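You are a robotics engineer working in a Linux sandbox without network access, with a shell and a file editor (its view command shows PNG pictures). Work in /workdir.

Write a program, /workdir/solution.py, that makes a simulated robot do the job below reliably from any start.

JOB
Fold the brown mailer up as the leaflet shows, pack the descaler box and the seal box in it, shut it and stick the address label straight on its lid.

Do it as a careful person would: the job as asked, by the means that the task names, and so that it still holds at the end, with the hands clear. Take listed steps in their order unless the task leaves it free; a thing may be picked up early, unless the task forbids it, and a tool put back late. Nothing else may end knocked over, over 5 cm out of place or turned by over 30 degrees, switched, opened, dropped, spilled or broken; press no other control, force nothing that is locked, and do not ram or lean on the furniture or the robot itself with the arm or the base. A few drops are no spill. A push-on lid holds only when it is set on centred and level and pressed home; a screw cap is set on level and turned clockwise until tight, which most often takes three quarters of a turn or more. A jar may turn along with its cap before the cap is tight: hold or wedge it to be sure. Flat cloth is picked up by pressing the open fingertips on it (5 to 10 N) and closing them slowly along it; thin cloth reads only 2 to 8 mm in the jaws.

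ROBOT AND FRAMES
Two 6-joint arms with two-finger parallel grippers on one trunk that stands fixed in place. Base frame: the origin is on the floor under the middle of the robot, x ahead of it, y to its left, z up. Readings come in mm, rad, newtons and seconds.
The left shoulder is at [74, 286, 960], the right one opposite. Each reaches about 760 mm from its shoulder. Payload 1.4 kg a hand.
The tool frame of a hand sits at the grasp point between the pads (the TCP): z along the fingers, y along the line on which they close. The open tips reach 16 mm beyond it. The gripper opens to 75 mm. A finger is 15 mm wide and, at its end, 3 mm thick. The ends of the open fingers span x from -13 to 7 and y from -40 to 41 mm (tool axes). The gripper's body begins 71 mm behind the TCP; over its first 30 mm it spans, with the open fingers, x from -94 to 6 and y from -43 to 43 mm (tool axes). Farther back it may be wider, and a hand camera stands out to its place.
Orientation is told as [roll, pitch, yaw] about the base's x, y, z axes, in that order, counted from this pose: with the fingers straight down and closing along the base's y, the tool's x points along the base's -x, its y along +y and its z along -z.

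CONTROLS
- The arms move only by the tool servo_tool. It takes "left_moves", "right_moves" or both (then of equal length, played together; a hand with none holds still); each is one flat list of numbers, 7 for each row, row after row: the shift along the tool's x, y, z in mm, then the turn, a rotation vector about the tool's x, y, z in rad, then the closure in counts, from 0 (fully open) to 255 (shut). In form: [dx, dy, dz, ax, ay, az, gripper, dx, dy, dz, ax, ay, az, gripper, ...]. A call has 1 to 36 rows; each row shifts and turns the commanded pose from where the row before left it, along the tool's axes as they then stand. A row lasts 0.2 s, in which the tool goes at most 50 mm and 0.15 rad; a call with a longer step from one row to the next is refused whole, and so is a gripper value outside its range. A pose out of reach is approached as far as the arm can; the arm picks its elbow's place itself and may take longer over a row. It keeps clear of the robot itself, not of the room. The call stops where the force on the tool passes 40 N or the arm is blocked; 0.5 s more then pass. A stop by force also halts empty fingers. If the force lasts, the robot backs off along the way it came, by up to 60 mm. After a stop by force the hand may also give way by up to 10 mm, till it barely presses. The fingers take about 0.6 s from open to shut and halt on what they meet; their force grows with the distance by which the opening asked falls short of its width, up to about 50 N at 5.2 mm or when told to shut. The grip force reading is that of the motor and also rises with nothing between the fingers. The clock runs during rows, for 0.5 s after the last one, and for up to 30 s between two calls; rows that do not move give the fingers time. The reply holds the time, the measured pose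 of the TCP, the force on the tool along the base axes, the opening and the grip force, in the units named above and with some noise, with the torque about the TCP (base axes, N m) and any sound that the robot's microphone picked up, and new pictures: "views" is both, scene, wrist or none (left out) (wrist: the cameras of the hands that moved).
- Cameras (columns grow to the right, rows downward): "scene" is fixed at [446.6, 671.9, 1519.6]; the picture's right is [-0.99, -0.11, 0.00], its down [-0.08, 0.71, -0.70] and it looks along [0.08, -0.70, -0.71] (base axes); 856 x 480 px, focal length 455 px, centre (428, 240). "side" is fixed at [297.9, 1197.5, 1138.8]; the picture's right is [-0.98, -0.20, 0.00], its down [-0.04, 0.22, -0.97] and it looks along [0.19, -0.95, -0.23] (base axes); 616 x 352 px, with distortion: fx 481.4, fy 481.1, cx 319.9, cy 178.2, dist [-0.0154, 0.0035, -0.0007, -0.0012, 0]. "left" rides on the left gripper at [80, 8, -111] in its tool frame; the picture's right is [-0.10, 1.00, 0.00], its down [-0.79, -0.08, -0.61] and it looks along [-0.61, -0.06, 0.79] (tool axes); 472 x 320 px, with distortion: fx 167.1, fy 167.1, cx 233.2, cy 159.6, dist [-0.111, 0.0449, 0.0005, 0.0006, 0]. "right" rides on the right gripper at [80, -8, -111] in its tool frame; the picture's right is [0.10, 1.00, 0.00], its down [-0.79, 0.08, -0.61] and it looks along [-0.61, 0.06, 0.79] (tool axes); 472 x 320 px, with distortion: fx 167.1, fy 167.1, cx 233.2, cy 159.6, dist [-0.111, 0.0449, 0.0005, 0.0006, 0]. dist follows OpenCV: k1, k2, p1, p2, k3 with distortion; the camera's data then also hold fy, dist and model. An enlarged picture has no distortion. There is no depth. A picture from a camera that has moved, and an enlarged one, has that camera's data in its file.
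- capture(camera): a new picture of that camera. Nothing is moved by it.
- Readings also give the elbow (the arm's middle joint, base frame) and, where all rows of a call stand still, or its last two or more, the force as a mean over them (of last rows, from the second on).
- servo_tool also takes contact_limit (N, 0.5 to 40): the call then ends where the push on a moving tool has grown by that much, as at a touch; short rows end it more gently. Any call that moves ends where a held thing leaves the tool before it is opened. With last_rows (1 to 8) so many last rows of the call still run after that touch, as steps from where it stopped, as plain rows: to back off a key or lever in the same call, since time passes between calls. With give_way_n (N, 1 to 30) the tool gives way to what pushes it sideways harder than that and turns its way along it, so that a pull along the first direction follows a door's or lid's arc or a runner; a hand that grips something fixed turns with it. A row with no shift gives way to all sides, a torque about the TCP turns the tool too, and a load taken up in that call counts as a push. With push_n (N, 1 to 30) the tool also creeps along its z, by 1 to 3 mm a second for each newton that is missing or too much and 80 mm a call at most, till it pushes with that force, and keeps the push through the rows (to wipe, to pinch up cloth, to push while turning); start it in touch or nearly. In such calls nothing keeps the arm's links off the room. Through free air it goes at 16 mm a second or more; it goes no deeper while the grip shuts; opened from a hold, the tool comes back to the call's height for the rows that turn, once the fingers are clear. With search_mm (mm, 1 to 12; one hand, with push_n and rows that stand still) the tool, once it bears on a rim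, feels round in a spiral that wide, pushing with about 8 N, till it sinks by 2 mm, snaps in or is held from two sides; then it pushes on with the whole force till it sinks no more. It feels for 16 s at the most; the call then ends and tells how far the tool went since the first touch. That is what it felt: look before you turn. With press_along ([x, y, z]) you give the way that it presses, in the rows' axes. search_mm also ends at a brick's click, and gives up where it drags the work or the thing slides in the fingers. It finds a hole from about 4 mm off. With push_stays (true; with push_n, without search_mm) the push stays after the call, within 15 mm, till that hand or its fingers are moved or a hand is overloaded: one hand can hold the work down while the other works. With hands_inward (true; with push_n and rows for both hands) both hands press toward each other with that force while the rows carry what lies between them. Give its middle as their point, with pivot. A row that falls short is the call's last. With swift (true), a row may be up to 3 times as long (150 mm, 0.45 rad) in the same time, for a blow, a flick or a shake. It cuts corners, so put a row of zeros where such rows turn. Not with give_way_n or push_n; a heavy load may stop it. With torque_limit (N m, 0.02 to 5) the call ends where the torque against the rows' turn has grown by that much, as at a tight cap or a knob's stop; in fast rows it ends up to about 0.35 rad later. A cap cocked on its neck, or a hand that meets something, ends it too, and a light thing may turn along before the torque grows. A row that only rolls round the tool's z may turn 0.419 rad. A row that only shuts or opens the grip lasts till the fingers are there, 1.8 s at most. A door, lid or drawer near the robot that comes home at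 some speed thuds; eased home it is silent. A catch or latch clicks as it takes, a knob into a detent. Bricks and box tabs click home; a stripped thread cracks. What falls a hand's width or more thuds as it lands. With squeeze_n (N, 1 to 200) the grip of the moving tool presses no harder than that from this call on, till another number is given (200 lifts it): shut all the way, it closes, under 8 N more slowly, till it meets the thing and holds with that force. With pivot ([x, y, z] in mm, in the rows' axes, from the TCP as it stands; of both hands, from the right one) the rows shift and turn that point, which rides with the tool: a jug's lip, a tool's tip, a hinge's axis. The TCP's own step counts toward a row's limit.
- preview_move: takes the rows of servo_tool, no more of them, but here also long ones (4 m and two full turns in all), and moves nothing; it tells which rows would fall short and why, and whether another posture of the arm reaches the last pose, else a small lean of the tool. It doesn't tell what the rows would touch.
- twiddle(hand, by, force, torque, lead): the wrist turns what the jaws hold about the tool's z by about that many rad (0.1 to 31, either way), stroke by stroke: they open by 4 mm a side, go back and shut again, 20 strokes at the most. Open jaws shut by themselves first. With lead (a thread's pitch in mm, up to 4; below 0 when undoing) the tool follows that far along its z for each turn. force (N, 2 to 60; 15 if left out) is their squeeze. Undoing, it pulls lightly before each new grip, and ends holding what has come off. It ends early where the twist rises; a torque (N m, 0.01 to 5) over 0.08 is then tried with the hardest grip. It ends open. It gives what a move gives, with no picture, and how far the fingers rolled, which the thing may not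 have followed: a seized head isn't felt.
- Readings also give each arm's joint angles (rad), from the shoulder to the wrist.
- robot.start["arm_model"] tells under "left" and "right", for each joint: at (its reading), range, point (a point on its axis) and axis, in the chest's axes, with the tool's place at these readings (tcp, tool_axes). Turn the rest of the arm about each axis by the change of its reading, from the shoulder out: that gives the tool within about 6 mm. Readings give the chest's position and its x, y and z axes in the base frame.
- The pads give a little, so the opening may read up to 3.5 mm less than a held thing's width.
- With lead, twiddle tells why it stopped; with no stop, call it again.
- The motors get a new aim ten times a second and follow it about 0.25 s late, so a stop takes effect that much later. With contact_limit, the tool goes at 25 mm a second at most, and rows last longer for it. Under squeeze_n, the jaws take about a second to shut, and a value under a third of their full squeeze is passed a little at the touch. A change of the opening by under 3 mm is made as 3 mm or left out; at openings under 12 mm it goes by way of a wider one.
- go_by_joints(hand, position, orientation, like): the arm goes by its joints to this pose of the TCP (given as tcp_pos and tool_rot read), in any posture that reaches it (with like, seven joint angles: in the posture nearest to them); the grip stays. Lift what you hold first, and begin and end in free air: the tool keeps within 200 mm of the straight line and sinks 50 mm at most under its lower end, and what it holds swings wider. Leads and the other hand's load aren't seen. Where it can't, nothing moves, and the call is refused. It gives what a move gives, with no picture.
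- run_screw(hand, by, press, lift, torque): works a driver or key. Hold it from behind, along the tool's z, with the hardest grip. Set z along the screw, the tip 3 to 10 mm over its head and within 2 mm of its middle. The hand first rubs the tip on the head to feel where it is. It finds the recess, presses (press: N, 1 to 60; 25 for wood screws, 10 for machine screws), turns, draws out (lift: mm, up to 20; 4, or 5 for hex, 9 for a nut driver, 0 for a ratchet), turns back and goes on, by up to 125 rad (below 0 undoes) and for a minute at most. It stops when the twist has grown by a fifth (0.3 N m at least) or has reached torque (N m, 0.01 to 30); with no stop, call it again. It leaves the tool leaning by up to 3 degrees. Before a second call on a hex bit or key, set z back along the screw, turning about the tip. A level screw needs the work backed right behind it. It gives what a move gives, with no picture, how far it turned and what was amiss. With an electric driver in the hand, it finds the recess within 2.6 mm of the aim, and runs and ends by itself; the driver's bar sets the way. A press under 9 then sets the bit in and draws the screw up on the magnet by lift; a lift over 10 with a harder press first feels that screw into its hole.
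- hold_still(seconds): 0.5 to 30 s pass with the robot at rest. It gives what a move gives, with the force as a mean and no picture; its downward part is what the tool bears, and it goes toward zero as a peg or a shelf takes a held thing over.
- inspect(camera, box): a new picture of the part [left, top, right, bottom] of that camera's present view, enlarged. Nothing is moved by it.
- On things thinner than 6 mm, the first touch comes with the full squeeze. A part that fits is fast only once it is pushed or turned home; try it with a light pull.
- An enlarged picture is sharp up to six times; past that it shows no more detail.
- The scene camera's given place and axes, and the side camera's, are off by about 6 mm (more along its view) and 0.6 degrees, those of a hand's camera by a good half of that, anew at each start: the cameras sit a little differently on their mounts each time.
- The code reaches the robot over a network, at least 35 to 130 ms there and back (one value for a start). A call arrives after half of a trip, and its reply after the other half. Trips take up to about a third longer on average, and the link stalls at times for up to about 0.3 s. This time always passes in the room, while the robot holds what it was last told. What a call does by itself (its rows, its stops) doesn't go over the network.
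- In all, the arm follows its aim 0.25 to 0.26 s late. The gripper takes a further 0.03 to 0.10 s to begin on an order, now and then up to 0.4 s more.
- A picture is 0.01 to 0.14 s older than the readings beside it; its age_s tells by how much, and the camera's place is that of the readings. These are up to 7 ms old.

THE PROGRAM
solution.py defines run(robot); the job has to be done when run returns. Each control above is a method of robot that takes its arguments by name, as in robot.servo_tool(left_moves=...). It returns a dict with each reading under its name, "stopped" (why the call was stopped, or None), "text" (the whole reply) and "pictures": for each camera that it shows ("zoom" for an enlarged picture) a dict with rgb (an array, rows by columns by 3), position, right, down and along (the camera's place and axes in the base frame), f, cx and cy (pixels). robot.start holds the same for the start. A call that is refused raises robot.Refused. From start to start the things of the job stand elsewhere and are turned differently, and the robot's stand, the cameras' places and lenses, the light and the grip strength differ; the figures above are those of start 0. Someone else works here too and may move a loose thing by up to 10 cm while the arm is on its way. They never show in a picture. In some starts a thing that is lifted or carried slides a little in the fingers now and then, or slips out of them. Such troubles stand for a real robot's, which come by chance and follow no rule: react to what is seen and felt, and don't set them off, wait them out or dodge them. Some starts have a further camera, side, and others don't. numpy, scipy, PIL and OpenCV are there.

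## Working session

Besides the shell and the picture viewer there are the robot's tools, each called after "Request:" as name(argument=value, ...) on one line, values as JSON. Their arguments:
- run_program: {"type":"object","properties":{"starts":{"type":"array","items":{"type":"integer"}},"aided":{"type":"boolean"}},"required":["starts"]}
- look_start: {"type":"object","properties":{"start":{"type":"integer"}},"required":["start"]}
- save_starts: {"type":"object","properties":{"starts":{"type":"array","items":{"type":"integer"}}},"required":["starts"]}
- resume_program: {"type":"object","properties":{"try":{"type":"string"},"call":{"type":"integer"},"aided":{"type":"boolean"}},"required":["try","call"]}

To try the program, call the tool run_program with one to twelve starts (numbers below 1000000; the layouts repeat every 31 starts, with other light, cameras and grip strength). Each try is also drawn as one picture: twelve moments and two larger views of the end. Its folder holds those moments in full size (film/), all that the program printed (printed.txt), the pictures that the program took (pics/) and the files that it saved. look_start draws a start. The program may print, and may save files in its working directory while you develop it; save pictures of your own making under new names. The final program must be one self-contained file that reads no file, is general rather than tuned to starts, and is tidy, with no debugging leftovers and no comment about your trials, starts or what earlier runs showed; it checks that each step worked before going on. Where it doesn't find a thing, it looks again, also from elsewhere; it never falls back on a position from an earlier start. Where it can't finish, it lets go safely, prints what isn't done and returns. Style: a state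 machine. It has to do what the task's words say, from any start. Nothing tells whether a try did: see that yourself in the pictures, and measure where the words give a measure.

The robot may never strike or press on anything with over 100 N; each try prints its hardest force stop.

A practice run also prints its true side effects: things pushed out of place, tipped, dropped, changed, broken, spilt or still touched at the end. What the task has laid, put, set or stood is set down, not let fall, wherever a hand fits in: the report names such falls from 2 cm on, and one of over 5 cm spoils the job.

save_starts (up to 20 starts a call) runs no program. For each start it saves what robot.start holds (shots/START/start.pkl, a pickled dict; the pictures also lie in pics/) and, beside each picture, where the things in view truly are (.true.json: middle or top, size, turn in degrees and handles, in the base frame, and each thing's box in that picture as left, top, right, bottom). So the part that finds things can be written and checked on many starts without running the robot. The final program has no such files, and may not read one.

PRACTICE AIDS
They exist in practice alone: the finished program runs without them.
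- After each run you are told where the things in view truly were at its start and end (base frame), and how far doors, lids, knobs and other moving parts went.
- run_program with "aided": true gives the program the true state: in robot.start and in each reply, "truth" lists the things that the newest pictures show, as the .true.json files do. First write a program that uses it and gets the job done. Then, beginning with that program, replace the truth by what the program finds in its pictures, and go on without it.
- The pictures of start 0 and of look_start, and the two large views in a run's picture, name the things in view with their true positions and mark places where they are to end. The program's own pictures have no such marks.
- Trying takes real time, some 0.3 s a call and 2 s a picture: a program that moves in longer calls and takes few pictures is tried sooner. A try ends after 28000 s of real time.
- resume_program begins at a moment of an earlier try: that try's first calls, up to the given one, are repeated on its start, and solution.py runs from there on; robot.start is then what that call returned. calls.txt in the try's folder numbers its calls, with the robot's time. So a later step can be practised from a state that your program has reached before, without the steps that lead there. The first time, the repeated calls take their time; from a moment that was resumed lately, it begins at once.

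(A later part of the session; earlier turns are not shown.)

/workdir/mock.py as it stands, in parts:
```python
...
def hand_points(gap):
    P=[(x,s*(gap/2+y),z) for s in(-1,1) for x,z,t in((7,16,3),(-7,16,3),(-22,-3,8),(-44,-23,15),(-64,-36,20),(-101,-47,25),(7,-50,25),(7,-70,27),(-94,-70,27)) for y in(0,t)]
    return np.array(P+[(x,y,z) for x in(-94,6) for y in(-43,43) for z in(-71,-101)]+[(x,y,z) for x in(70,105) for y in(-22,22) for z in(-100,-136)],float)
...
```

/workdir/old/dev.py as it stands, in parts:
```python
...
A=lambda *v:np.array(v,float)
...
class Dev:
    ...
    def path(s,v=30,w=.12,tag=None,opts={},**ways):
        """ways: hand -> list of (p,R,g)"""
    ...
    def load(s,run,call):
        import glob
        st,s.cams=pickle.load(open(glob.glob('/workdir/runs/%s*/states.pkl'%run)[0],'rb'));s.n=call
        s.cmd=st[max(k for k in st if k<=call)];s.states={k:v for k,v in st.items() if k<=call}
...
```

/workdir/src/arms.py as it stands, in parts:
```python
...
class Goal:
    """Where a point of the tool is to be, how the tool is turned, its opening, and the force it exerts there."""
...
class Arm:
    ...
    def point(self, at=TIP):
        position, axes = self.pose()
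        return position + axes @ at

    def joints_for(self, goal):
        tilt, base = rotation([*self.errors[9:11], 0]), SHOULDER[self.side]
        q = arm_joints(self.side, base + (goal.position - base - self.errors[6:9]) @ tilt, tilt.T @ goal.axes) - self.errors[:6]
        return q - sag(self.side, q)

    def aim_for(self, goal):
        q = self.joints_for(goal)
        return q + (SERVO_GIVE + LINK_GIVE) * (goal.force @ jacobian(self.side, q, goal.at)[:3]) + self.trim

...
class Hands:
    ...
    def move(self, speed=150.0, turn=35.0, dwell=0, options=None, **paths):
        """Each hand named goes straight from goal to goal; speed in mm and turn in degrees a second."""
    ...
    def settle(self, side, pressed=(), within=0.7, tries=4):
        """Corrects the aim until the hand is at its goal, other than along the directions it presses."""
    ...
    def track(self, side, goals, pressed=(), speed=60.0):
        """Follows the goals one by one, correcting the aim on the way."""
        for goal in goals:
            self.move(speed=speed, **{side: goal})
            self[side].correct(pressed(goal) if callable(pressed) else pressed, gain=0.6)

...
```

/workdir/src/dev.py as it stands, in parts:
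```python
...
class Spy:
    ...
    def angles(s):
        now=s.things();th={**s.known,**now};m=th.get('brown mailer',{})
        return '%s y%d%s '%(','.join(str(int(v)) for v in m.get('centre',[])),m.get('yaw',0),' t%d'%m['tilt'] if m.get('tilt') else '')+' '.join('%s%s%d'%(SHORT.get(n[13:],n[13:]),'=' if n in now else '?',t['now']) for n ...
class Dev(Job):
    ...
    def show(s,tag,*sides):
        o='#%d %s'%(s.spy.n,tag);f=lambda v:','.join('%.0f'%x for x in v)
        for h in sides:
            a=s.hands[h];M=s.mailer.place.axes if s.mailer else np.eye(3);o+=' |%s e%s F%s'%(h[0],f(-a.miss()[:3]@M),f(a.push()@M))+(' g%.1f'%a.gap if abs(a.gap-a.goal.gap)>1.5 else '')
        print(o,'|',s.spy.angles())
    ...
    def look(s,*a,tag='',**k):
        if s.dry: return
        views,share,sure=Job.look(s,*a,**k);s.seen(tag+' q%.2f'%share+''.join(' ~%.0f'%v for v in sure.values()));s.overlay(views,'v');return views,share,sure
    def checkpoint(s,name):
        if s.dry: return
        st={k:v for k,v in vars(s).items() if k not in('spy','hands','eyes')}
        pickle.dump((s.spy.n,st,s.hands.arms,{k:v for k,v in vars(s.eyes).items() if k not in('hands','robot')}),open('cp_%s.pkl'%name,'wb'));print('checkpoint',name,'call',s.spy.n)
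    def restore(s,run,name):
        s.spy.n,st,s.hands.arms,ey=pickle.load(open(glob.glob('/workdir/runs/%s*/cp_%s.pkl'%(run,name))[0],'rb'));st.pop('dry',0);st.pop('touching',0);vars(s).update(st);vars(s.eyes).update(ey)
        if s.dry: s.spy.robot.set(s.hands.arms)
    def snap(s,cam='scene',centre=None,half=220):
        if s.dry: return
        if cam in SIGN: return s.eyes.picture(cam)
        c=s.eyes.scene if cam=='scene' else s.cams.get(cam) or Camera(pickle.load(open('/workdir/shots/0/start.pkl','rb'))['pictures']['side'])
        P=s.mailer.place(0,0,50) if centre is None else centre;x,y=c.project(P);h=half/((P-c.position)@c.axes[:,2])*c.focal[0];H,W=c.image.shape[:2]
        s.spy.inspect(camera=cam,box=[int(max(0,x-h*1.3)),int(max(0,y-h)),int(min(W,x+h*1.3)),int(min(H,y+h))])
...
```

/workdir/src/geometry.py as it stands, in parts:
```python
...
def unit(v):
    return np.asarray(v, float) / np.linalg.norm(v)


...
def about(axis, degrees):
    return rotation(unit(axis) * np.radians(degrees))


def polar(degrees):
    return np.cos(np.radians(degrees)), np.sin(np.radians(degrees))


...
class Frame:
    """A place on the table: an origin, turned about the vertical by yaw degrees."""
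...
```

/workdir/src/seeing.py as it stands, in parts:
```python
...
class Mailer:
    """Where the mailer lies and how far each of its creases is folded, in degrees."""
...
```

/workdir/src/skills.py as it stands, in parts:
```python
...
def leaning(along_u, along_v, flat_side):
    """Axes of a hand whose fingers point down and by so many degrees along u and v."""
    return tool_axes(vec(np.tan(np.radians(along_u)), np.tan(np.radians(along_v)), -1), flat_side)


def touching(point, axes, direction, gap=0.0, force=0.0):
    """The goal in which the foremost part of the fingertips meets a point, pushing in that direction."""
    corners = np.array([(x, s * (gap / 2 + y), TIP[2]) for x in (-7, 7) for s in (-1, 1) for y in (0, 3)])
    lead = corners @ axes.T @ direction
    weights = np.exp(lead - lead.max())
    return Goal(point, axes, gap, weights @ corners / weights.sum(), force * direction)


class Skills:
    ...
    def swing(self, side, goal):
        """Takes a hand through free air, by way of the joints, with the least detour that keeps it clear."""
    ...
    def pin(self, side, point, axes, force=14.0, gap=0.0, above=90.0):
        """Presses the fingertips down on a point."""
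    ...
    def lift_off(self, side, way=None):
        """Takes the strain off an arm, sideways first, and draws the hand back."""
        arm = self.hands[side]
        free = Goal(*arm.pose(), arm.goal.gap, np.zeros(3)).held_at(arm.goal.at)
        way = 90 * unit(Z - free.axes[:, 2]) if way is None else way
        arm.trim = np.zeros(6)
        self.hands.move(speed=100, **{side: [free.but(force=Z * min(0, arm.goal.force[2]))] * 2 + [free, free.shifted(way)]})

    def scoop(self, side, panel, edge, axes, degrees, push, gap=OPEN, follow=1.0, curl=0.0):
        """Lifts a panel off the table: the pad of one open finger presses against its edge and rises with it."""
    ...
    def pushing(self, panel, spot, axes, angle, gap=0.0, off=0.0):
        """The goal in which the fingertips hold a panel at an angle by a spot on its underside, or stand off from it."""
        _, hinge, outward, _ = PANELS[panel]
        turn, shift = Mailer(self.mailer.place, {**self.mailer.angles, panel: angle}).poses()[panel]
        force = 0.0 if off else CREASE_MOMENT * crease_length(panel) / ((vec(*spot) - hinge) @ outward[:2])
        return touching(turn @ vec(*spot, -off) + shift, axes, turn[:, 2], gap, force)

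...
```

View /workdir/pics/m.png

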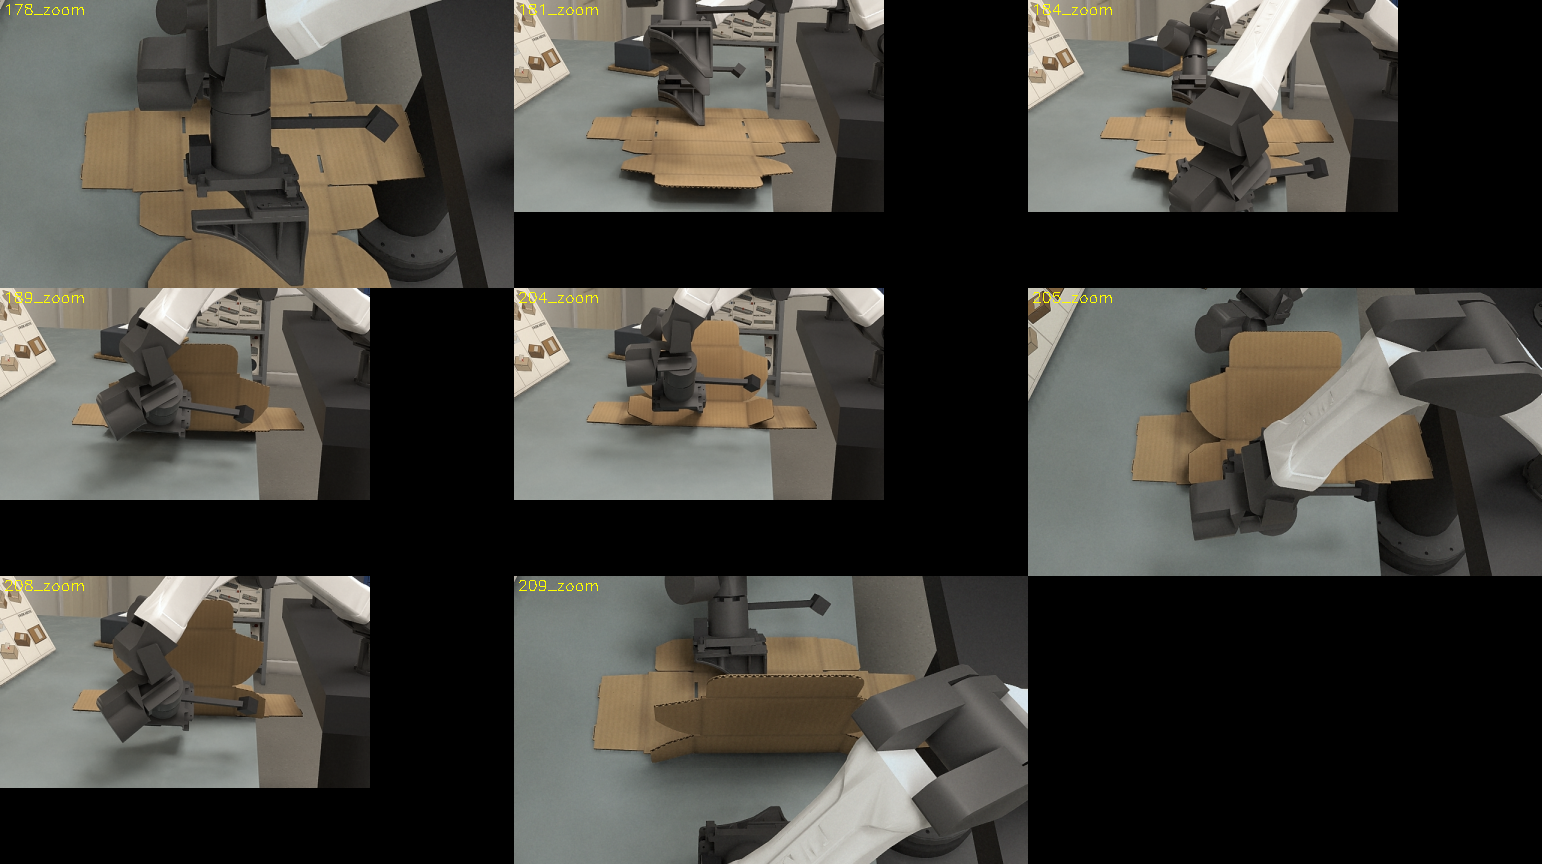

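```bash
cd /workdir
cat > solution.py <<'E'
import sys; sys.path.insert(0,'/workdir/src')
from dev import *
@experiment
def run(d):
    d.restore('024_start0','A');H=d.hands;P=d.mailer.place;A=P.axes
    d.pin('right',P(0,-12,CARD),A@leaning(0,45,-U),force=11);H.move(right=H['right'].goal.but(force=A@vec(0,1.5,-11)));d.show('pin','right')
    d.scoop('left','back',(0,FLAP_EDGE),A@leaning(0,-5,-U),44,4.5,curl=.04)
    def at(r,a): c,s=polar(a);return P(0,HALF_DEPTH+r*c,r*s)
    d.mailer.angles.update(back=1,lid=12,flap=0);d.look({'flap':10,'lid':15,'back':5})
    P=d.mailer.place;A=P.axes
    def sh(r,a,az,t): return Goal(at(r,a),A@about(Z,az)@leaning(0,-t,-U))
    d.touching=('flap','lid','back')
    H.move(left=[sh(280,30,20,20),sh(265,6,25,42),sh(255,2,25,45),sh(205,3,22,50)]);d.show('low','left')
    for a in((185,20,18,52),(170,45,10,55),(160,75,5,58),(155,105,0,60)):
        H.move(speed=120,left=sh(*a));d.show('arc','left')
    H.move(left=[sh(155,75,5,58),sh(150,40,8,58),sh(90,35,5,58)]);d.show('under','left')
    def push(a,**k): return d.pushing('back',(0,110),A@leaning(0,-58,-U),a,**k)
    for a in(55,75,95,115,130,138):
        H.track('left',[push(a)]);d.show('push %d'%a,'left')
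    g=H['left'].goal;H.move(left=g.but(force=g.force*2.4),speed=60,dwell=1);d.show('hard','left','right')
    m=Mailer(P,dict(back=128,lid=-58));ax=A@leaning(0,70,-U)
    H.move(speed=100,right=[H['right'].goal.but(force=(0,0,0)),Goal(P(0,-35,70),A@leaning(0,60,-U))]);d.show('unpinned','left','right')
    H.move(speed=100,right=Goal(m.point('lid',0,205,CARD),ax,force=A@vec(0,2,0)));d.show('lid back','left','right');H.settle('right',within=3);d.show('lid back','left','right');d.snap()
    H.move(right=Goal(P(0,-90,130),ax));d.show('right off','left')
    H.move(speed=80,left=[push(a,off=2) for a in(125,100,72)]);d.lift_off('left',A@vec(0,130,0));d.show('released','left')
    d.mailer.angles.update(back=76,lid=-25,flap=0);d.look({'back':15,'lid':25,'flap':15})
    d.checkpoint('B')
E
python3 mock.py 0
```

```text
MOCK lift_off 84 {'left reach': (np.float64(-0.12), '[43. 72. 56. 95. 45. 52.]')}
mock done
```

```bash
cd /workdir && sed -i "s/A@vec(0,130,0)/A@vec(0,75,0)/" solution.py && python3 mock.py 0
```

```text
mock done
```

Request:
resume_program(try="024_start0", call=133, aided=true)

```text
start 0: the program ran to its end; ended at 287 s after 34 calls; force stops 0; side effects: sp box lid is still touched; sp box flap is still touched; picture: runs/031_start0/film.png
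truly, at the start (base frame, mm): brown mailer middle [424.0, 115.0, 741.0], turned -84.0 degrees; descaler box middle [561.0, -416.0, 762.0], turned -17.0 degrees; brown mailer inside top [428.0, 115.0, 743.0], turned -84.0 degrees; seal box middle [586.0, -335.0, 761.0], turned -17.0 degrees; address label middle [616.0, -241.0, 827.0], turned -17.0 degrees; brown mailer right front ear middle [345.0, -16.0, 741.0], turned to -0.0 degrees (shut 90.0, open 0.0); brown mailer front wall middle [332.0, 106.0, 741.0], turned to 0.0 degrees (shut 90.0, open 0.0); brown mailer right outer wall middle [437.0, -15.0, 741.0], turned to 0.0 degrees (shut 90.0, open 0.0); brown mailer right wall top middle [440.0, -49.0, 741.0], turned to 0.0 degrees (shut 90.0, open 0.0); brown mailer left front ear middle [321.0, 228.0, 741.0], turned to -0.0 degrees (shut 90.0, open 0.0); brown mailer right inner wall middle [443.0, -84.0, 741.0], turned to 0.0 degrees (shut 90.0, open 0.0); brown mailer left outer wall middle [412.0, 244.0, 741.0], turned to 0.0 degrees (shut 90.0, open 0.0); brown mailer right back ear middle [527.0, 2.0, 741.0], turned to 0.0 degrees (shut 90.0, open 0.0); brown mailer back wall middle [517.0, 124.0, 741.0], turned to -0.0 degrees (shut 90.0, open 0.0); brown mailer left wall top middle [408.0, 279.0, 741.0], turned to 0.0 degrees (shut 90.0, open 0.0); brown mailer left inner wall middle [405.0, 313.0, 741.0], turned to 0.0 degrees (shut 90.0, open 0.0)
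truly, at the end (base frame, mm): brown mailer middle [400.0, 264.0, 741.0], turned 2.0 degrees; descaler box middle [561.0, -416.0, 762.0], turned -17.0 degrees; brown mailer inside top [400.0, 268.0, 743.0], turned 2.0 degrees; seal box middle [586.0, -335.0, 761.0], turned -17.0 degrees; address label middle [616.0, -241.0, 827.0], turned -17.0 degrees; brown mailer tuck flap middle [401.0, 235.0, 808.0], turned to -32.4 degrees (shut 90.0, open 0.0); brown mailer lid middle [398.0, 316.0, 785.0], turned to 138.0 degrees (shut 90.0, open 0.0); brown mailer front wall middle [403.0, 171.0, 742.0], turned to 0.0 degrees (shut 90.0, open 0.0); brown mailer back wall middle [397.0, 351.0, 760.0], turned to 36.5 degrees (shut 90.0, open 0.0); brown mailer right lid wing middle [508.0, 319.0, 788.0], turned to -8.9 degrees (shut 90.0, open 0.0); brown mailer left lid wing middle [288.0, 312.0, 788.0], turned to -8.9 degrees (shut 90.0, open 0.0); brown mailer left outer wall middle [270.0, 260.0, 742.0], turned to 0.0 degrees (shut 90.0, open 0.0); brown mailer right outer wall middle [530.0, 268.0, 742.0], turned to 0.1 degrees (shut 90.0, open 0.0); brown mailer left front ear middle [281.0, 168.0, 742.0], turned to 0.0 degrees (shut 90.0, open 0.0); brown mailer right front ear middle [525.0, 176.0, 742.0], turned to 0.0 degrees (shut 90.0, open 0.0); brown mailer right back ear middle [520.0, 353.0, 759.0], turned to 0.0 degrees (shut 90.0, open 0.0)
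truly, parts that move: brown mailer right front ear turns from 90 (shut) to 0 (open) degrees: -0 at the start, -0 to -0 on the way, 0 at the end; brown mailer front wall turns from 90 (shut) to 0 (open) degrees: 0 at the start, 0 to 0.1 on the way, 0 at the end; brown mailer right outer wall turns from 90 (shut) to 0 (open) degrees: 0 at the start, 0 to 0.2 on the way, 0.1 at the end; brown mailer right wall top turns from 90 (shut) to 0 (open) degrees: 0 at the start, 0 to 0 on the way, -0 at the end; brown mailer left front ear turns from 90 (shut) to 0 (open) degrees: -0 at the start, -0 to 0.1 on the way, 0 at the end; brown mailer right inner wall turns from 90 (shut) to 0 (open) degrees: 0 at the start, 0 to 0 on the way, 0 at the end; brown mailer left outer wall turns from 90 (shut) to 0 (open) degrees: 0 at the start, 0 to 0.2 on the way, 0 at the end; brown mailer right back ear turns from 90 (shut) to 0 (open) degrees: 0 at the start, 0 to 0 on the way, 0 at the end
#138 pin |r e-3,0,1 F1,3,-12 | 399,236,741 y9 
#145 on edge |l e-0,2,1 F0,-4,-3 | 399,236,741 y9 
#146 scooped |l e-0,-3,-4 F-0,-3,-2 | 399,236,741 y9 B=10 LID=42 TF=5
   seen  q0.87 ~4 ~3 ~1 [401.  233.6] 8.1 back=1 lid=9 flap=-2
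#151 low |l e0,5,0 F0,-1,-0 | 399,236,741 y9 LID=16
#152 arc |l e0,8,-1 F0,-1,-0 | 399,236,741 y9 B=5 LID=28 TF=1
#153 arc |l e0,11,-7 F0,-2,1 | 399,236,741 y9 B=15 LID=39 TF=1
#154 arc |l e3,7,-5 F-0,-1,1 | 399,236,741 y9 B=24 LID=70 TF=1
#155 arc |l e2,6,-3 F0,-1,1 | 399,236,741 y9 B=21 LID=105 TF=1
#156 under |l e1,5,3 F-0,-1,-0 | 399,236,741 y9 B=8 LID=64 TF=1
#157 push 55 |l e3,4,12 F0,-5,-1 | 399,236,741 y9 B=21 LID=113 TF=1
#158 push 75 |l e1,-1,2 F0,-4,-1 | 399,236,741 y9 B=18 LID=133 TF=1
#159 push 95 |l e0,2,3 F0,-6,-3 | 399,235,741 y9 B=22 lw=-1 LID=135 rw=-1 TF=-1
#160 push 115 |l e2,9,7 F1,-10,-8 | 399,235,741 y9 B=23 lw=-3 LID=137 rw=-3 TF=-7
#161 push 130 |l e2,13,11 F2,-16,-13 | 401,232,741 y9 B=25 lw=-5 LID=138 rw=-5 TF=-17
#162 push 138 |l e2,-18,17 F1,-6,-10 | 401,231,741 y9 B=31 lw=-8 LID=139 rw=-8 TF=-35
#163 hard |l e2,-21,15 F-0,-4,-14 |r e-2,-4,1 F1,4,-12 | 401,231,741 y9 B=35 lw=-10 LID=140 rw=-10 TF=-46
#164 unpinned |l e2,-24,11 F-1,-2,-12 |r e-1,-7,-18 F-0,1,2 | 401,231,741 y9 B=38 lw=-12 LID=140 rw=-12 TF=-37
#165 lid back |l e5,-12,6 F-1,-7,-14 |r e2,-45,-84 F1,12,5 | 399,263,741 y3 B=41 lw=-13 LID=141 rw=-13 TF=-49
   #166 extra {'stops so far': 1, 'stopped in row 3 (right hand)': 'the arm was blocked (hand on something outside); the commanded pose is now the measured one'}
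TROUBLE a move was cut short: stopped in row 3 (right hand): the arm was blocked (hand on something outside); the commanded pose is now the measured one ['File "solution.py", line 23, in run', 'File "/workdir/src/arms.py", line 268, in settle']
#166 trouble |l e7,-8,24 F-0,-13,-20 |r e0,0,0 F0,0,0 | 400,264,741 y2 B=36 lw=-9 LID=138 rw=-9 TF=-32
```

```bash
cd /workdir && cat > solution.py <<'E'
import sys; sys.path.insert(0,'/workdir/src')
from dev import *
@experiment
def run(d):
    d.restore('024_start0','A');H=d.hands;P=d.mailer.place;A=P.axes
    d.pin('right',P(0,18,CARD),A@leaning(0,48,-U),force=11);H.move(right=H['right'].goal.but(force=A@vec(0,1.5,-11)));d.show('pin','right')
    d.scoop('left','back',(0,FLAP_EDGE),A@leaning(0,-5,-U),44,4.5,curl=.04)
    def at(r,a): c,s=polar(a);return P(0,HALF_DEPTH+r*c,r*s)
    d.mailer.angles.update(back=1,lid=12,flap=0);d.look({'flap':10,'lid':15,'back':5})
    P=d.mailer.place;A=P.axes
    def sh(r,a,az,t): return Goal(at(r,a),A@about(Z,az)@leaning(0,-t,-U))
    d.touching=('flap','lid','back')
    H.move(left=[sh(280,30,20,20),sh(265,6,25,42),sh(255,2,25,45),sh(205,3,22,50),sh(185,20,18,52),sh(165,45,10,55)]);d.show('arc','left')
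    for a in((110,38,5,58),(82,12,0,58)):
        H.move(speed=100,left=sh(*a));d.show('down','left')
    H.settle('left',within=2);d.show('settled','left')
    H.move(speed=60,left=[sh(70,3,0,58).but(force=-Z),sh(50,3,0,58).but(force=A@vec(0,-2,-1))]);d.show('under','left');d.snap('side')
    def push(a,**k): return d.pushing('back',(0,110),A@leaning(0,-58,-U),a,**k)
    for a in(20,35,55,75,95,115,130,138):
        H.track('left',[push(a)]);d.show('push %d'%a,'left')
    g=H['left'].goal;H.move(left=g.but(force=g.force*2),speed=60,dwell=1);d.show('hard','left','right');d.checkpoint('B0')
    m=Mailer(P,dict(back=128,lid=-58));ax=A@leaning(0,70,-U)
    H.move(speed=100,right=[H['right'].goal.but(force=(0,0,0)),Goal(P(0,-25,70),A@leaning(0,60,-U))]);d.show('unpinned','left','right')
    H.move(speed=100,right=Goal(m.point('lid',0,205,CARD),ax,force=A@vec(0,2,0)));d.show('lid back','left','right');H.settle('right',within=3,tries=1);d.show('lid back','left','right');d.snap()
    H.move(right=Goal(P(0,-90,130),ax));d.show('right off','left')
    H.move(speed=80,left=[push(a,off=2) for a in(125,100,72)]);d.lift_off('left',A@vec(0,75,0));d.show('released','left')
    d.mailer.angles.update(back=76,lid=-25,flap=0);d.look({'back':15,'lid':25,'flap':15})
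    d.checkpoint('B')
E
python3 mock.py 0
```

```text
MOCK swing 58 {'arms(aim)': -4, 'arms': -6}
MOCK pin 74 {'arms(aim)': -4, 'arms': -7, 'right reach': (np.float64(-0.24), '[ 48.  92.  14.  35. 127.  53.]')}
MOCK pin 76 {'right reach': (np.float64(-0.24), '[ 48.  92.  14.  35. 127.  53.]'), 'arms(aim)': 3, 'arms': -2}
MOCK run 6 {'right reach': (np.float64(-0.24), '[ 48.  93.  14.  35. 127.  53.]'), 'arms': -1}
MOCK run 15 {'left right wing': 0}
MOCK run 17 {'left right wing': -12}
MOCK run 20 {'left right wing': -6}
MOCK run 20 {'arms': 0}
MOCK run 21 {'arms': 0}
MOCK run 23 {'right reach': (np.float64(-0.24), '[ 48.  93.  14.  35. 127.  53.]'), 'arms': 0, 'arms(aim)': -11}
mock done
```

Request:
resume_program(try="024_start0", call=133, aided=true)

```text
start 0: the program ran to its end; ended at 241 s after 2 calls; force stops 0; side effects: none; picture: runs/032_start0/film.png
truly, at the start (base frame, mm): brown mailer middle [424.0, 115.0, 741.0], turned -84.0 degrees; descaler box middle [561.0, -416.0, 762.0], turned -17.0 degrees; brown mailer inside top [428.0, 115.0, 743.0], turned -84.0 degrees; seal box middle [586.0, -335.0, 761.0], turned -17.0 degrees; address label middle [616.0, -241.0, 827.0], turned -17.0 degrees; brown mailer right front ear middle [345.0, -16.0, 741.0], turned to -0.0 degrees (shut 90.0, open 0.0); brown mailer front wall middle [332.0, 106.0, 741.0], turned to 0.0 degrees (shut 90.0, open 0.0); brown mailer right outer wall middle [437.0, -15.0, 741.0], turned to 0.0 degrees (shut 90.0, open 0.0); brown mailer right wall top middle [440.0, -49.0, 741.0], turned to 0.0 degrees (shut 90.0, open 0.0); brown mailer left front ear middle [321.0, 228.0, 741.0], turned to -0.0 degrees (shut 90.0, open 0.0); brown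 mailer right inner wall middle [443.0, -84.0, 741.0], turned to 0.0 degrees (shut 90.0, open 0.0); brown mailer left outer wall middle [412.0, 244.0, 741.0], turned to 0.0 degrees (shut 90.0, open 0.0); brown mailer right back ear middle [527.0, 2.0, 741.0], turned to 0.0 degrees (shut 90.0, open 0.0); brown mailer back wall middle [517.0, 124.0, 741.0], turned to -0.0 degrees (shut 90.0, open 0.0); brown mailer left wall top middle [408.0, 279.0, 741.0], turned to 0.0 degrees (shut 90.0, open 0.0); brown mailer left inner wall middle [405.0, 313.0, 741.0], turned to 0.0 degrees (shut 90.0, open 0.0)
truly, at the end (base frame, mm): brown mailer middle [399.0, 235.0, 741.0], turned 9.0 degrees; descaler box middle [561.0, -416.0, 762.0], turned -17.0 degrees; brown mailer inside top [399.0, 239.0, 743.0], turned 9.0 degrees; seal box middle [586.0, -335.0, 761.0], turned -17.0 degrees; address label middle [616.0, -241.0, 827.0], turned -17.0 degrees; brown mailer front wall middle [413.0, 144.0, 742.0], turned to 0.0 degrees (shut 90.0, open 0.0); brown mailer back wall middle [385.0, 328.0, 742.0], turned to 0.0 degrees (shut 90.0, open 0.0); brown mailer right outer wall middle [528.0, 255.0, 742.0], turned to 0.0 degrees (shut 90.0, open 0.0); brown mailer left outer wall middle [271.0, 216.0, 742.0], turned to 0.0 degrees (shut 90.0, open 0.0); brown mailer left front ear middle [292.0, 126.0, 742.0], turned to 0.0 degrees (shut 90.0, open 0.0); brown mailer right front ear middle [534.0, 163.0, 742.0], turned to 0.0 degrees (shut 90.0, open 0.0); brown mailer right back ear middle [507.0, 344.0, 742.0], turned to 0.0 degrees (shut 90.0, open 0.0); brown mailer right wall top middle [562.0, 260.0, 742.0], turned to -0.0 degrees (shut 90.0, open 0.0); brown mailer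 left back ear middle [265.0, 308.0, 742.0], turned to 0.0 degrees (shut 90.0, open 0.0); brown mailer left wall top middle [236.0, 211.0, 742.0], turned to -0.0 degrees (shut 90.0, open 0.0); brown mailer lid middle [372.0, 418.0, 741.0], turned to -0.0 degrees (shut 90.0, open 0.0)
truly, parts that move: brown mailer right front ear turns from 90 (shut) to 0 (open) degrees: -0 at the start, -0 to -0 on the way, 0 at the end; brown mailer front wall turns from 90 (shut) to 0 (open) degrees: 0 at the start, 0 to 0 on the way, 0 at the end; brown mailer right outer wall turns from 90 (shut) to 0 (open) degrees: 0 at the start, 0 to 0 on the way, 0 at the end; brown mailer right wall top turns from 90 (shut) to 0 (open) degrees: 0 at the start, 0 to 0 on the way, -0 at the end; brown mailer left front ear turns from 90 (shut) to 0 (open) degrees: -0 at the start, -0 to -0 on the way, 0 at the end; brown mailer right inner wall turns from 90 (shut) to 0 (open) degrees: 0 at the start, 0 to 0 on the way, 0 at the end; brown mailer left outer wall turns from 90 (shut) to 0 (open) degrees: 0 at the start, 0 to 0 on the way, 0 at the end; brown mailer right back ear turns from 90 (shut) to 0 (open) degrees: 0 at the start, 0 to 0 on the way, 0 at the end
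TROUBLE the right hand cannot reach [400. 243. 764.] ['File "solution.py", line 6, in run', 'File "/workdir/src/skills.py", line 74, in pin']
#134 trouble |l e-1,-1,-2 F0,-0,1 |r e-1,3,3 F-0,-1,1 | 399,235,741 y9
```

```bash
cd /workdir && cat > scan.py <<'E'
import sys; sys.path.insert(0,'/workdir/src')
from dev import *
S=pickle.load(open('/workdir/shots/0/start.pkl','rb'));ARM={h:Arm(h,S) for h in SIGN}
def room(h,g):
    a=ARM[h];o=9
    for q in(a.joints_for(g),a.aim_for(g)):
        r=np.minimum(q-JOINT_LOW,JOINT_HIGH-q)
        if r.min()<o: o=r.min();k=r.argmin()
    return '%3d/%d'%(np.degrees(o),k)
def lowest(g):
    import mock
    return (mock.hand_points(g.gap)@g.axes.T+g.position)[:,2].min()-TABLE
E
cat > /tmp/a.py <<'E'
import sys; sys.path.insert(0,'/workdir')
from scan import *
for x,y in((400,235),(400,215),(380,215),(400,200)):
  P=Frame(x,y,9);print(x,y)
  for lu in(0,15,30,40):
    print('  lu',lu,[room('right',touching(P(0,18,3),P.axes@leaning(lu,lv,-U),-Z,0,11)) for lv in(35,40,45,50,55)], round(lowest(touching(P(0,18,3),P.axes@leaning(lu,48,-U),-Z,0,11))))
E
python3 /tmp/a.py
```

```text
400 235
  lu 0 ['-14/2', '-14/2', '-14/2', '-14/2', '  0/2'] 3
  lu 15 ['-10/2', '  8/2', ' 17/2', ' 22/2', ' 26/2'] 2
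  lu 30 [' 29/2', ' 34/2', ' 37/2', ' 40/2', ' 41/2'] 2
  lu 40 [' 41/2', ' 44/2', ' 47/2', ' 46/1', ' 44/1'] 3
400 215
  lu 0 ['-14/2', '-14/2', '-14/2', '  6/2', ' 15/2'] 3
  lu 15 [' 13/2', ' 21/2', ' 27/2', ' 31/2', ' 34/2'] 2
  lu 30 [' 38/2', ' 42/2', ' 45/2', ' 46/1', ' 45/1'] 2
  lu 40 [' 48/2', ' 51/1', ' 50/1', ' 49/1', ' 47/1'] 3
380 215
  lu 0 ['-14/2', ' -4/2', ' 11/2', ' 20/2', ' 26/2'] 3
  lu 15 [' 23/2', ' 30/2', ' 35/2', ' 38/2', ' 41/2'] 2
  lu 30 [' 44/2', ' 47/2', ' 50/1', ' 49/1', ' 47/1'] 2
  lu 40 [' 53/2', ' 53/1', ' 52/1', ' 51/1', ' 49/1'] 3
400 200
  lu 0 ['-14/2', '-14/2', '  6/2', ' 16/2', ' 22/2'] 3
  lu 15 [' 22/2', ' 28/2', ' 33/2', ' 36/2', ' 39/2'] 2
  lu 30 [' 44/2', ' 47/2', ' 50/2', ' 49/1', ' 47/1'] 2
  lu 40 [' 53/1', ' 53/1', ' 52/1', ' 51/1', ' 49/1'] 3
```

```bash
cd /workdir && cat > solution.py <<'E'
import sys; sys.path.insert(0,'/workdir/src')
from dev import *
@experiment
def run(d):
    d.restore('024_start0','A');H=d.hands;P=d.mailer.place;A=P.axes
    d.pin('right',P(0,14,CARD),A@leaning(36,28,-U),force=11);H.move(right=H['right'].goal.but(force=A@vec(0,1.5,-11)));d.show('pin','right')
    d.scoop('left','back',(0,FLAP_EDGE),A@leaning(0,-5,-U),44,4.5,curl=.04)
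    def at(r,a): c,s=polar(a);return P(0,HALF_DEPTH+r*c,r*s)
    d.mailer.angles.update(back=1,lid=12,flap=0);d.look({'flap':10,'lid':15,'back':5})
    P=d.mailer.place;A=P.axes
    def sh(r,a,az,t): return Goal(at(r,a),A@about(Z,az)@leaning(0,-t,-U))
    d.touching=('flap','lid','back','right wing')
    H.move(left=[sh(280,30,20,20),sh(265,6,25,42),sh(255,2,25,45),sh(205,3,22,50),sh(185,20,18,52),sh(165,45,10,55)]);d.show('arc','left')
    for a in((110,38,5,58),(82,12,0,58)):
        H.move(speed=100,left=sh(*a));d.show('down','left')
    H.settle('left',within=2);d.show('settled','left')
    H.move(speed=60,left=[sh(70,3,0,58).but(force=-Z),sh(50,3,0,58).but(force=A@vec(0,-2,-1))]);d.show('under','left');d.snap('side')
    def push(a,**k): return d.pushing('back',(0,110),A@leaning(0,-58,-U),a,**k)
    for a in(20,35,55,75,95,115,130,138):
        g=push(a);H.track('left',[g.but(force=g.force*np.interp(a,(60,115),(1.2,2.2)))]);d.show('push %d'%a,'left')
    g=H['left'].goal;H.move(left=g.but(force=g.force*1.4),speed=60,dwell=1);d.show('hard','left','right');d.snap()
    H.move(speed=80,left=[push(a,off=2) for a in(125,100,72)]);d.lift_off('left',A@vec(0,75,0));d.show('released','left')
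    d.lift_off('right');d.show('free')
    d.mailer.angles.update(back=76,lid=-25,flap=0);d.look({'back':15,'lid':25,'flap':15})
    d.checkpoint('B')
E
python3 mock.py 0
```

```text
MOCK swing 58 {'arms(aim)': -7, 'arms': -7}
MOCK pin 74 {'arms(aim)': -22, 'arms': -25}
MOCK pin 76 {'arms(aim)': -17, 'arms': -21}
MOCK run 6 {'arms': -20}
MOCK swing 58 {'arms': -24}
MOCK run 20 {'arms': 1}
MOCK run 21 {'arms': -5}
MOCK run 22 {'arms': -1}
mock done
```

```bash
cd /workdir && sed -i "s/^    d.pin('right',P(0,14/    d.swing('left',Goal(P(0,300,90),A@leaning(0,-5,-U),OPEN))\n&/" solution.py && python3 mock.py 0
```

```text
MOCK run 21 {'arms': 1}
MOCK run 22 {'arms': -5}
MOCK run 23 {'arms': -1}
mock done
```

Request:
resume_program(try="024_start0", call=133, aided=true)

```text
start 0: the program ran to its end; ended at 291 s after 38 calls; force stops 0; side effects: none; picture: runs/033_start0/film.png
truly, at the start (base frame, mm): brown mailer middle [424.0, 115.0, 741.0], turned -84.0 degrees; descaler box middle [561.0, -416.0, 762.0], turned -17.0 degrees; brown mailer inside top [428.0, 115.0, 743.0], turned -84.0 degrees; seal box middle [586.0, -335.0, 761.0], turned -17.0 degrees; address label middle [616.0, -241.0, 827.0], turned -17.0 degrees; brown mailer right front ear middle [345.0, -16.0, 741.0], turned to -0.0 degrees (shut 90.0, open 0.0); brown mailer front wall middle [332.0, 106.0, 741.0], turned to 0.0 degrees (shut 90.0, open 0.0); brown mailer right outer wall middle [437.0, -15.0, 741.0], turned to 0.0 degrees (shut 90.0, open 0.0); brown mailer right wall top middle [440.0, -49.0, 741.0], turned to 0.0 degrees (shut 90.0, open 0.0); brown mailer left front ear middle [321.0, 228.0, 741.0], turned to -0.0 degrees (shut 90.0,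 open 0.0); brown mailer right inner wall middle [443.0, -84.0, 741.0], turned to 0.0 degrees (shut 90.0, open 0.0); brown mailer left outer wall middle [412.0, 244.0, 741.0], turned to 0.0 degrees (shut 90.0, open 0.0); brown mailer right back ear middle [527.0, 2.0, 741.0], turned to 0.0 degrees (shut 90.0, open 0.0); brown mailer back wall middle [517.0, 124.0, 741.0], turned to -0.0 degrees (shut 90.0, open 0.0); brown mailer left wall top middle [408.0, 279.0, 741.0], turned to 0.0 degrees (shut 90.0, open 0.0); brown mailer left inner wall middle [405.0, 313.0, 741.0], turned to 0.0 degrees (shut 90.0, open 0.0)
truly, at the end (base frame, mm): brown mailer middle [399.0, 234.0, 741.0], turned 8.0 degrees; descaler box middle [561.0, -416.0, 762.0], turned -17.0 degrees; brown mailer inside top [399.0, 238.0, 743.0], turned 8.0 degrees; seal box middle [586.0, -335.0, 761.0], turned -17.0 degrees; address label middle [616.0, -241.0, 827.0], turned -17.0 degrees; brown mailer lid middle [382.0, 354.0, 849.0], turned to -6.3 degrees (shut 90.0, open 0.0); brown mailer back wall middle [388.0, 308.0, 770.0], turned to 64.1 degrees (shut 90.0, open 0.0); brown mailer right lid wing middle [491.0, 370.0, 850.0], turned to 0.0 degrees (shut 90.0, open 0.0); brown mailer tuck flap middle [375.0, 400.0, 923.0], turned to -1.4 degrees (shut 90.0, open 0.0); brown mailer front wall middle [413.0, 142.0, 742.0], turned to 0.2 degrees (shut 90.0, open 0.0); brown mailer left lid wing middle [272.0, 338.0, 850.0], turned to 0.0 degrees (shut 90.0, open 0.0); brown mailer left outer wall middle [271.0, 215.0, 742.0], turned to 0.0 degrees (shut 90.0, open 0.0); brown mailer left back ear middle [267.0, 290.0, 769.0], turned to 0.1 degrees (shut 90.0, open 0.0); brown mailer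 right back ear middle [509.0, 326.0, 769.0], turned to 0.1 degrees (shut 90.0, open 0.0); brown mailer left front ear middle [292.0, 125.0, 742.0], turned to 0.0 degrees (shut 90.0, open 0.0); brown mailer left wall top middle [236.0, 210.0, 742.0], turned to -0.0 degrees (shut 90.0, open 0.0)
truly, parts that move: brown mailer right front ear turns from 90 (shut) to 0 (open) degrees: -0 at the start, -0 to 0.1 on the way, 0.1 at the end; brown mailer front wall turns from 90 (shut) to 0 (open) degrees: 0 at the start, 0 to 0.2 on the way, 0.2 at the end; brown mailer right outer wall turns from 90 (shut) to 0 (open) degrees: 0 at the start, 0 to 0 on the way, 0 at the end; brown mailer right wall top turns from 90 (shut) to 0 (open) degrees: 0 at the start, 0 to 0 on the way, -0 at the end; brown mailer left front ear turns from 90 (shut) to 0 (open) degrees: -0 at the start, -0 to -0 on the way, 0 at the end; brown mailer right inner wall turns from 90 (shut) to 0 (open) degrees: 0 at the start, 0 to 0 on the way, 0 at the end; brown mailer left outer wall turns from 90 (shut) to 0 (open) degrees: 0 at the start, 0 to 0 on the way, 0 at the end; brown mailer right back ear turns from 90 (shut) to 0 (open) degrees: 0 at the start, 0 to 0.1 on the way, 0.1 at the end
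#139 pin |r e-3,2,1 F1,2,-12 | 399,235,741 y9 
#144 on edge |l e-1,3,1 F-0,-4,-5 | 399,235,741 y9 
#145 scooped |l e-0,-0,-8 F-0,-4,-1 | 399,235,741 y9 B=9 LID=42 TF=5
   seen  q0.92 ~2 ~1 ~1 [401.  233.1] 8.0 lid=9 flap=2
#150 arc |l e-3,10,-11 F1,-2,1 | 399,235,741 y9 B=14 LID=41 TF=1
#151 down |l e-1,16,1 F1,-6,-3 | 399,235,741 y9 B=7 LID=50
#152 down |l e-1,5,1 F-0,-2,-1 | 399,235,741 y9 B=6 LID=44
#153 settled |l e2,0,1 F-1,-2,-1 | 399,235,741 y9 B=7 LID=45
#154 under |l e5,4,-0 F-0,-5,-4 | 399,235,741 y9 B=9 LID=49
#156 push 20 |l e5,4,-4 F-1,-4,2 | 399,235,741 y9 B=19 LID=39
#157 push 35 |l e4,3,-2 F-1,-6,2 | 399,235,741 y9 B=32 LID=26
#158 push 55 |l e1,-0,-5 F-1,-6,2 | 399,235,741 y9 B=50 LID=24
#159 push 75 |l e-1,-4,-3 F-1,-5,2 | 399,235,741 y9 B=77 LID=24
#160 push 95 |l e-8,-4,2 F0,-7,-0 | 399,235,741 y9 B=97 LID=9
#161 push 115 |l e-2,1,-3 F0,-7,-2 | 399,235,741 y9 B=113 LID=-12
#162 push 130 |l e-2,4,-1 F0,-8,-5 | 399,234,741 y9 B=125 LID=-28 TF=-1
#163 push 138 |l e-1,6,-0 F1,-9,-6 | 399,234,741 y9 B=131 LID=-36 TF=-2
#164 hard |l e-1,5,-1 F1,-12,-9 |r e-2,0,1 F1,2,-13 | 400,234,741 y9 B=131 LID=-37 TF=-2
#167 released |l e2,-1,1 F-0,0,-0 | 400,234,741 y9 B=64 LID=-6 TF=-1
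#168 free | 399,234,741 y8 B=64 LID=-6 TF=-1
   seen  q0.87 ~2 ~3 ~2 [401.5 231. ] 7.9 back=63 lid=-5
checkpoint B call 171
```

```bash
cd /workdir && cat > solution.py <<'E'
import sys; sys.path.insert(0,'/workdir/src')
from dev import *
@experiment
def run(d):
    d.restore('024_start0','A');H=d.hands;P=d.mailer.place;A=P.axes
    d.swing('left',Goal(P(0,300,90),A@leaning(0,-5,-U),OPEN))
    d.pin('right',P(0,2,CARD),A@leaning(36,28,-U),force=11);H.move(right=H['right'].goal.but(force=A@vec(0,1.5,-11)))
    d.scoop('left','back',(0,FLAP_EDGE),A@leaning(0,-5,-U),44,4.5,curl=.04)
    def at(r,a): c,s=polar(a);return P(0,HALF_DEPTH+r*c,r*s)
    d.mailer.angles.update(back=1,lid=12,flap=0);d.look({'flap':10,'lid':15,'back':5})
    P=d.mailer.place;A=P.axes
    def sh(r,a,az,t): return Goal(at(r,a),A@about(Z,az)@leaning(0,-t,-U))
    d.touching=('flap','lid','back','right wing')
    H.move(left=[sh(280,30,20,20),sh(265,6,25,42),sh(255,2,25,45),sh(205,3,22,50),sh(185,20,18,52),sh(165,48,10,55)])
    H.move(speed=100,left=[sh(110,38,5,58),sh(82,12,0,58)]);H.settle('left',within=2);d.show('settled','left')
    H.move(speed=60,left=[sh(70,3,0,58).but(force=-Z),sh(50,3,0,58).but(force=A@vec(0,-2,-1))]);d.show('under','left')
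    def push(a,**k): return d.pushing('back',(0,113),A@leaning(0,-np.interp(a,(110,150),(58,46)),-U),a,**k)
    for a,f in((20,4),(45,4),(75,4),(100,6),(120,9),(135,13),(145,18),(152,22),(158,26),(164,30)):
        g=push(a);H.track('left',[g.but(force=unit(g.force)*f)]);d.show('push %d'%a,'left')
    d.snap();d.snap('side')
    H.move(speed=80,left=[push(a,off=2) for a in(150,125,100,72)]);d.lift_off('left',A@vec(0,75,0));d.show('released','left')
    d.lift_off('right');d.show('free')
    d.mailer.angles.update(back=86,lid=-25,flap=0);d.look({'back':15,'lid':25,'flap':15,'left back ear':20,'right back ear':20})
    d.checkpoint('B')
E
python3 mock.py 0
```

```text
MOCK run 19 {'arms': -1}
MOCK run 21 {'arms': -13}
mock done
```

Request:
resume_program(try="024_start0", call=133, aided=true)

```text
start 0: the program ran to its end; ended at 296 s after 41 calls; force stops 0; side effects: none; picture: runs/034_start0/film.png
truly, at the start (base frame, mm): brown mailer middle [424.0, 115.0, 741.0], turned -84.0 degrees; descaler box middle [561.0, -416.0, 762.0], turned -17.0 degrees; brown mailer inside top [428.0, 115.0, 743.0], turned -84.0 degrees; seal box middle [586.0, -335.0, 761.0], turned -17.0 degrees; address label middle [616.0, -241.0, 827.0], turned -17.0 degrees; brown mailer right front ear middle [345.0, -16.0, 741.0], turned to -0.0 degrees (shut 90.0, open 0.0); brown mailer front wall middle [332.0, 106.0, 741.0], turned to 0.0 degrees (shut 90.0, open 0.0); brown mailer right outer wall middle [437.0, -15.0, 741.0], turned to 0.0 degrees (shut 90.0, open 0.0); brown mailer right wall top middle [440.0, -49.0, 741.0], turned to 0.0 degrees (shut 90.0, open 0.0); brown mailer left front ear middle [321.0, 228.0, 741.0], turned to -0.0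 degrees (shut 90.0, open 0.0); brown mailer right inner wall middle [443.0, -84.0, 741.0], turned to 0.0 degrees (shut 90.0, open 0.0); brown mailer left outer wall middle [412.0, 244.0, 741.0], turned to 0.0 degrees (shut 90.0, open 0.0); brown mailer right back ear middle [527.0, 2.0, 741.0], turned to 0.0 degrees (shut 90.0, open 0.0); brown mailer back wall middle [517.0, 124.0, 741.0], turned to -0.0 degrees (shut 90.0, open 0.0); brown mailer left wall top middle [408.0, 279.0, 741.0], turned to 0.0 degrees (shut 90.0, open 0.0); brown mailer left inner wall middle [405.0, 313.0, 741.0], turned to 0.0 degrees (shut 90.0, open 0.0)
truly, at the end (base frame, mm): brown mailer middle [400.0, 233.0, 741.0], turned 8.0 degrees; descaler box middle [561.0, -416.0, 762.0], turned -17.0 degrees; brown mailer inside top [399.0, 237.0, 743.0], turned 8.0 degrees; seal box middle [586.0, -335.0, 761.0], turned -17.0 degrees; address label middle [616.0, -241.0, 827.0], turned -17.0 degrees; brown mailer lid middle [383.0, 345.0, 846.0], turned to -37.3 degrees (shut 90.0, open 0.0); brown mailer back wall middle [390.0, 298.0, 773.0], turned to 81.7 degrees (shut 90.0, open 0.0); brown mailer tuck flap middle [374.0, 408.0, 907.0], turned to -1.3 degrees (shut 90.0, open 0.0); brown mailer front wall middle [413.0, 141.0, 742.0], turned to 0.0 degrees (shut 90.0, open 0.0); brown mailer right lid wing middle [493.0, 362.0, 846.0], turned to -0.0 degrees (shut 90.0, open 0.0); brown mailer left lid wing middle [274.0, 330.0, 846.0], turned to 0.0 degrees (shut 90.0, open 0.0); brown mailer right back ear middle [503.0, 332.0, 769.0], turned to -38.7 degrees (shut 90.0, open 0.0); brown mailer left outer wall middle [271.0, 214.0, 742.0], turned to 0.1 degrees (shut 90.0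, open 0.0); brown mailer left back ear middle [273.0, 298.0, 769.0], turned to -38.8 degrees (shut 90.0, open 0.0); brown mailer left front ear middle [292.0, 125.0, 742.0], turned to 0.0 degrees (shut 90.0, open 0.0); brown mailer left wall top middle [237.0, 209.0, 742.0], turned to -0.0 degrees (shut 90.0, open 0.0)
truly, parts that move: brown mailer right front ear turns from 90 (shut) to 0 (open) degrees: -0 at the start, -0 to -0 on the way, 0 at the end; brown mailer front wall turns from 90 (shut) to 0 (open) degrees: 0 at the start, 0 to 0 on the way, 0 at the end; brown mailer right outer wall turns from 90 (shut) to 0 (open) degrees: 0 at the start, 0 to 0.1 on the way, 0.1 at the end; brown mailer right wall top turns from 90 (shut) to 0 (open) degrees: 0 at the start, 0 to 0 on the way, -0 at the end; brown mailer left front ear turns from 90 (shut) to 0 (open) degrees: -0 at the start, -0 to -0 on the way, 0 at the end; brown mailer right inner wall turns from 90 (shut) to 0 (open) degrees: 0 at the start, 0 to 0 on the way, 0 at the end; brown mailer left outer wall turns from 90 (shut) to 0 (open) degrees: 0 at the start, 0 to 0.1 on the way, 0.1 at the end; brown mailer right back ear turns from 90 (shut) to 0 (open) degrees: 0 at the start, -76.5 to 0 on the way, -38.7 at the end
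#144 on edge |l e-0,5,1 F0,-4,-5 | 399,235,741 y9 
#145 scooped |l e-0,-0,-7 F-0,-4,-0 | 399,235,741 y9 B=10 LID=41 TF=5
   seen  q0.92 ~2 ~2 ~1 [401.1 232.2] 8.0 lid=9 flap=2
#155 settled |l e-1,-1,2 F-0,-1,-0 | 399,235,741 y9 B=14 LID=35 TF=1
#156 under |l e-1,-2,1 F-1,-3,-1 | 399,235,741 y9 B=17 LID=41 TF=1
#157 push 20 |l e-3,-7,6 F-0,-1,3 | 399,235,741 y9 B=31 LID=26 TF=1
#158 push 45 |l e-3,-2,-5 F0,-1,4 | 399,235,741 y9 B=42 LID=18 TF=1
#159 push 75 |l e-3,3,-6 F0,-3,3 | 400,234,741 y8 B=68 LID=18 TF?1
#160 push 100 |l e2,-1,6 F1,-6,-1 | 400,234,741 y8 B=99 LID=10
#161 push 120 |l e1,1,-2 F-0,-7,-3 | 400,234,741 y8 B=119 LID=-16
#162 push 135 |l e1,2,-3 F0,-9,-7 | 400,234,741 y8 B=134 LID=-36 TF=-3
#163 push 145 |l e1,2,1 F0,-11,-14 | 400,233,741 y8 B=141 lbe=-11 LID=-44 rbe=-11 TF=-3
#164 push 152 |l e0,4,4 F0,-13,-21 | 400,233,741 y8 B=145 lbe=-22 LID=-49 rbe=-22 TF=-2
#165 push 158 |l e-0,3,6 F0,-13,-27 | 400,233,741 y8 B=149 lbe=-35 LID=-57 rbe=-35 TF=-1
#166 push 164 |l e-2,1,2 F1,-11,-32 | 400,233,741 y8 B=160 lbe=-76 LID=-74 rbe=-76 TF=-1
#170 released |l e1,-2,0 F-0,0,0 | 400,233,741 y8 B=81 lbe=-38 LID=-37 rbe=-38 TF=-1
#171 free | 400,233,741 y8 B=81 lbe=-38 LID=-37 rbe=-38 TF=-1
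   seen  q0.87 ~1 ~1 ~2 ~35 ~1 [401.7 229.8] 7.7 back=81 lid=-36 flap=-2 lbe=-41 rbe=-28
checkpoint B call 174
```

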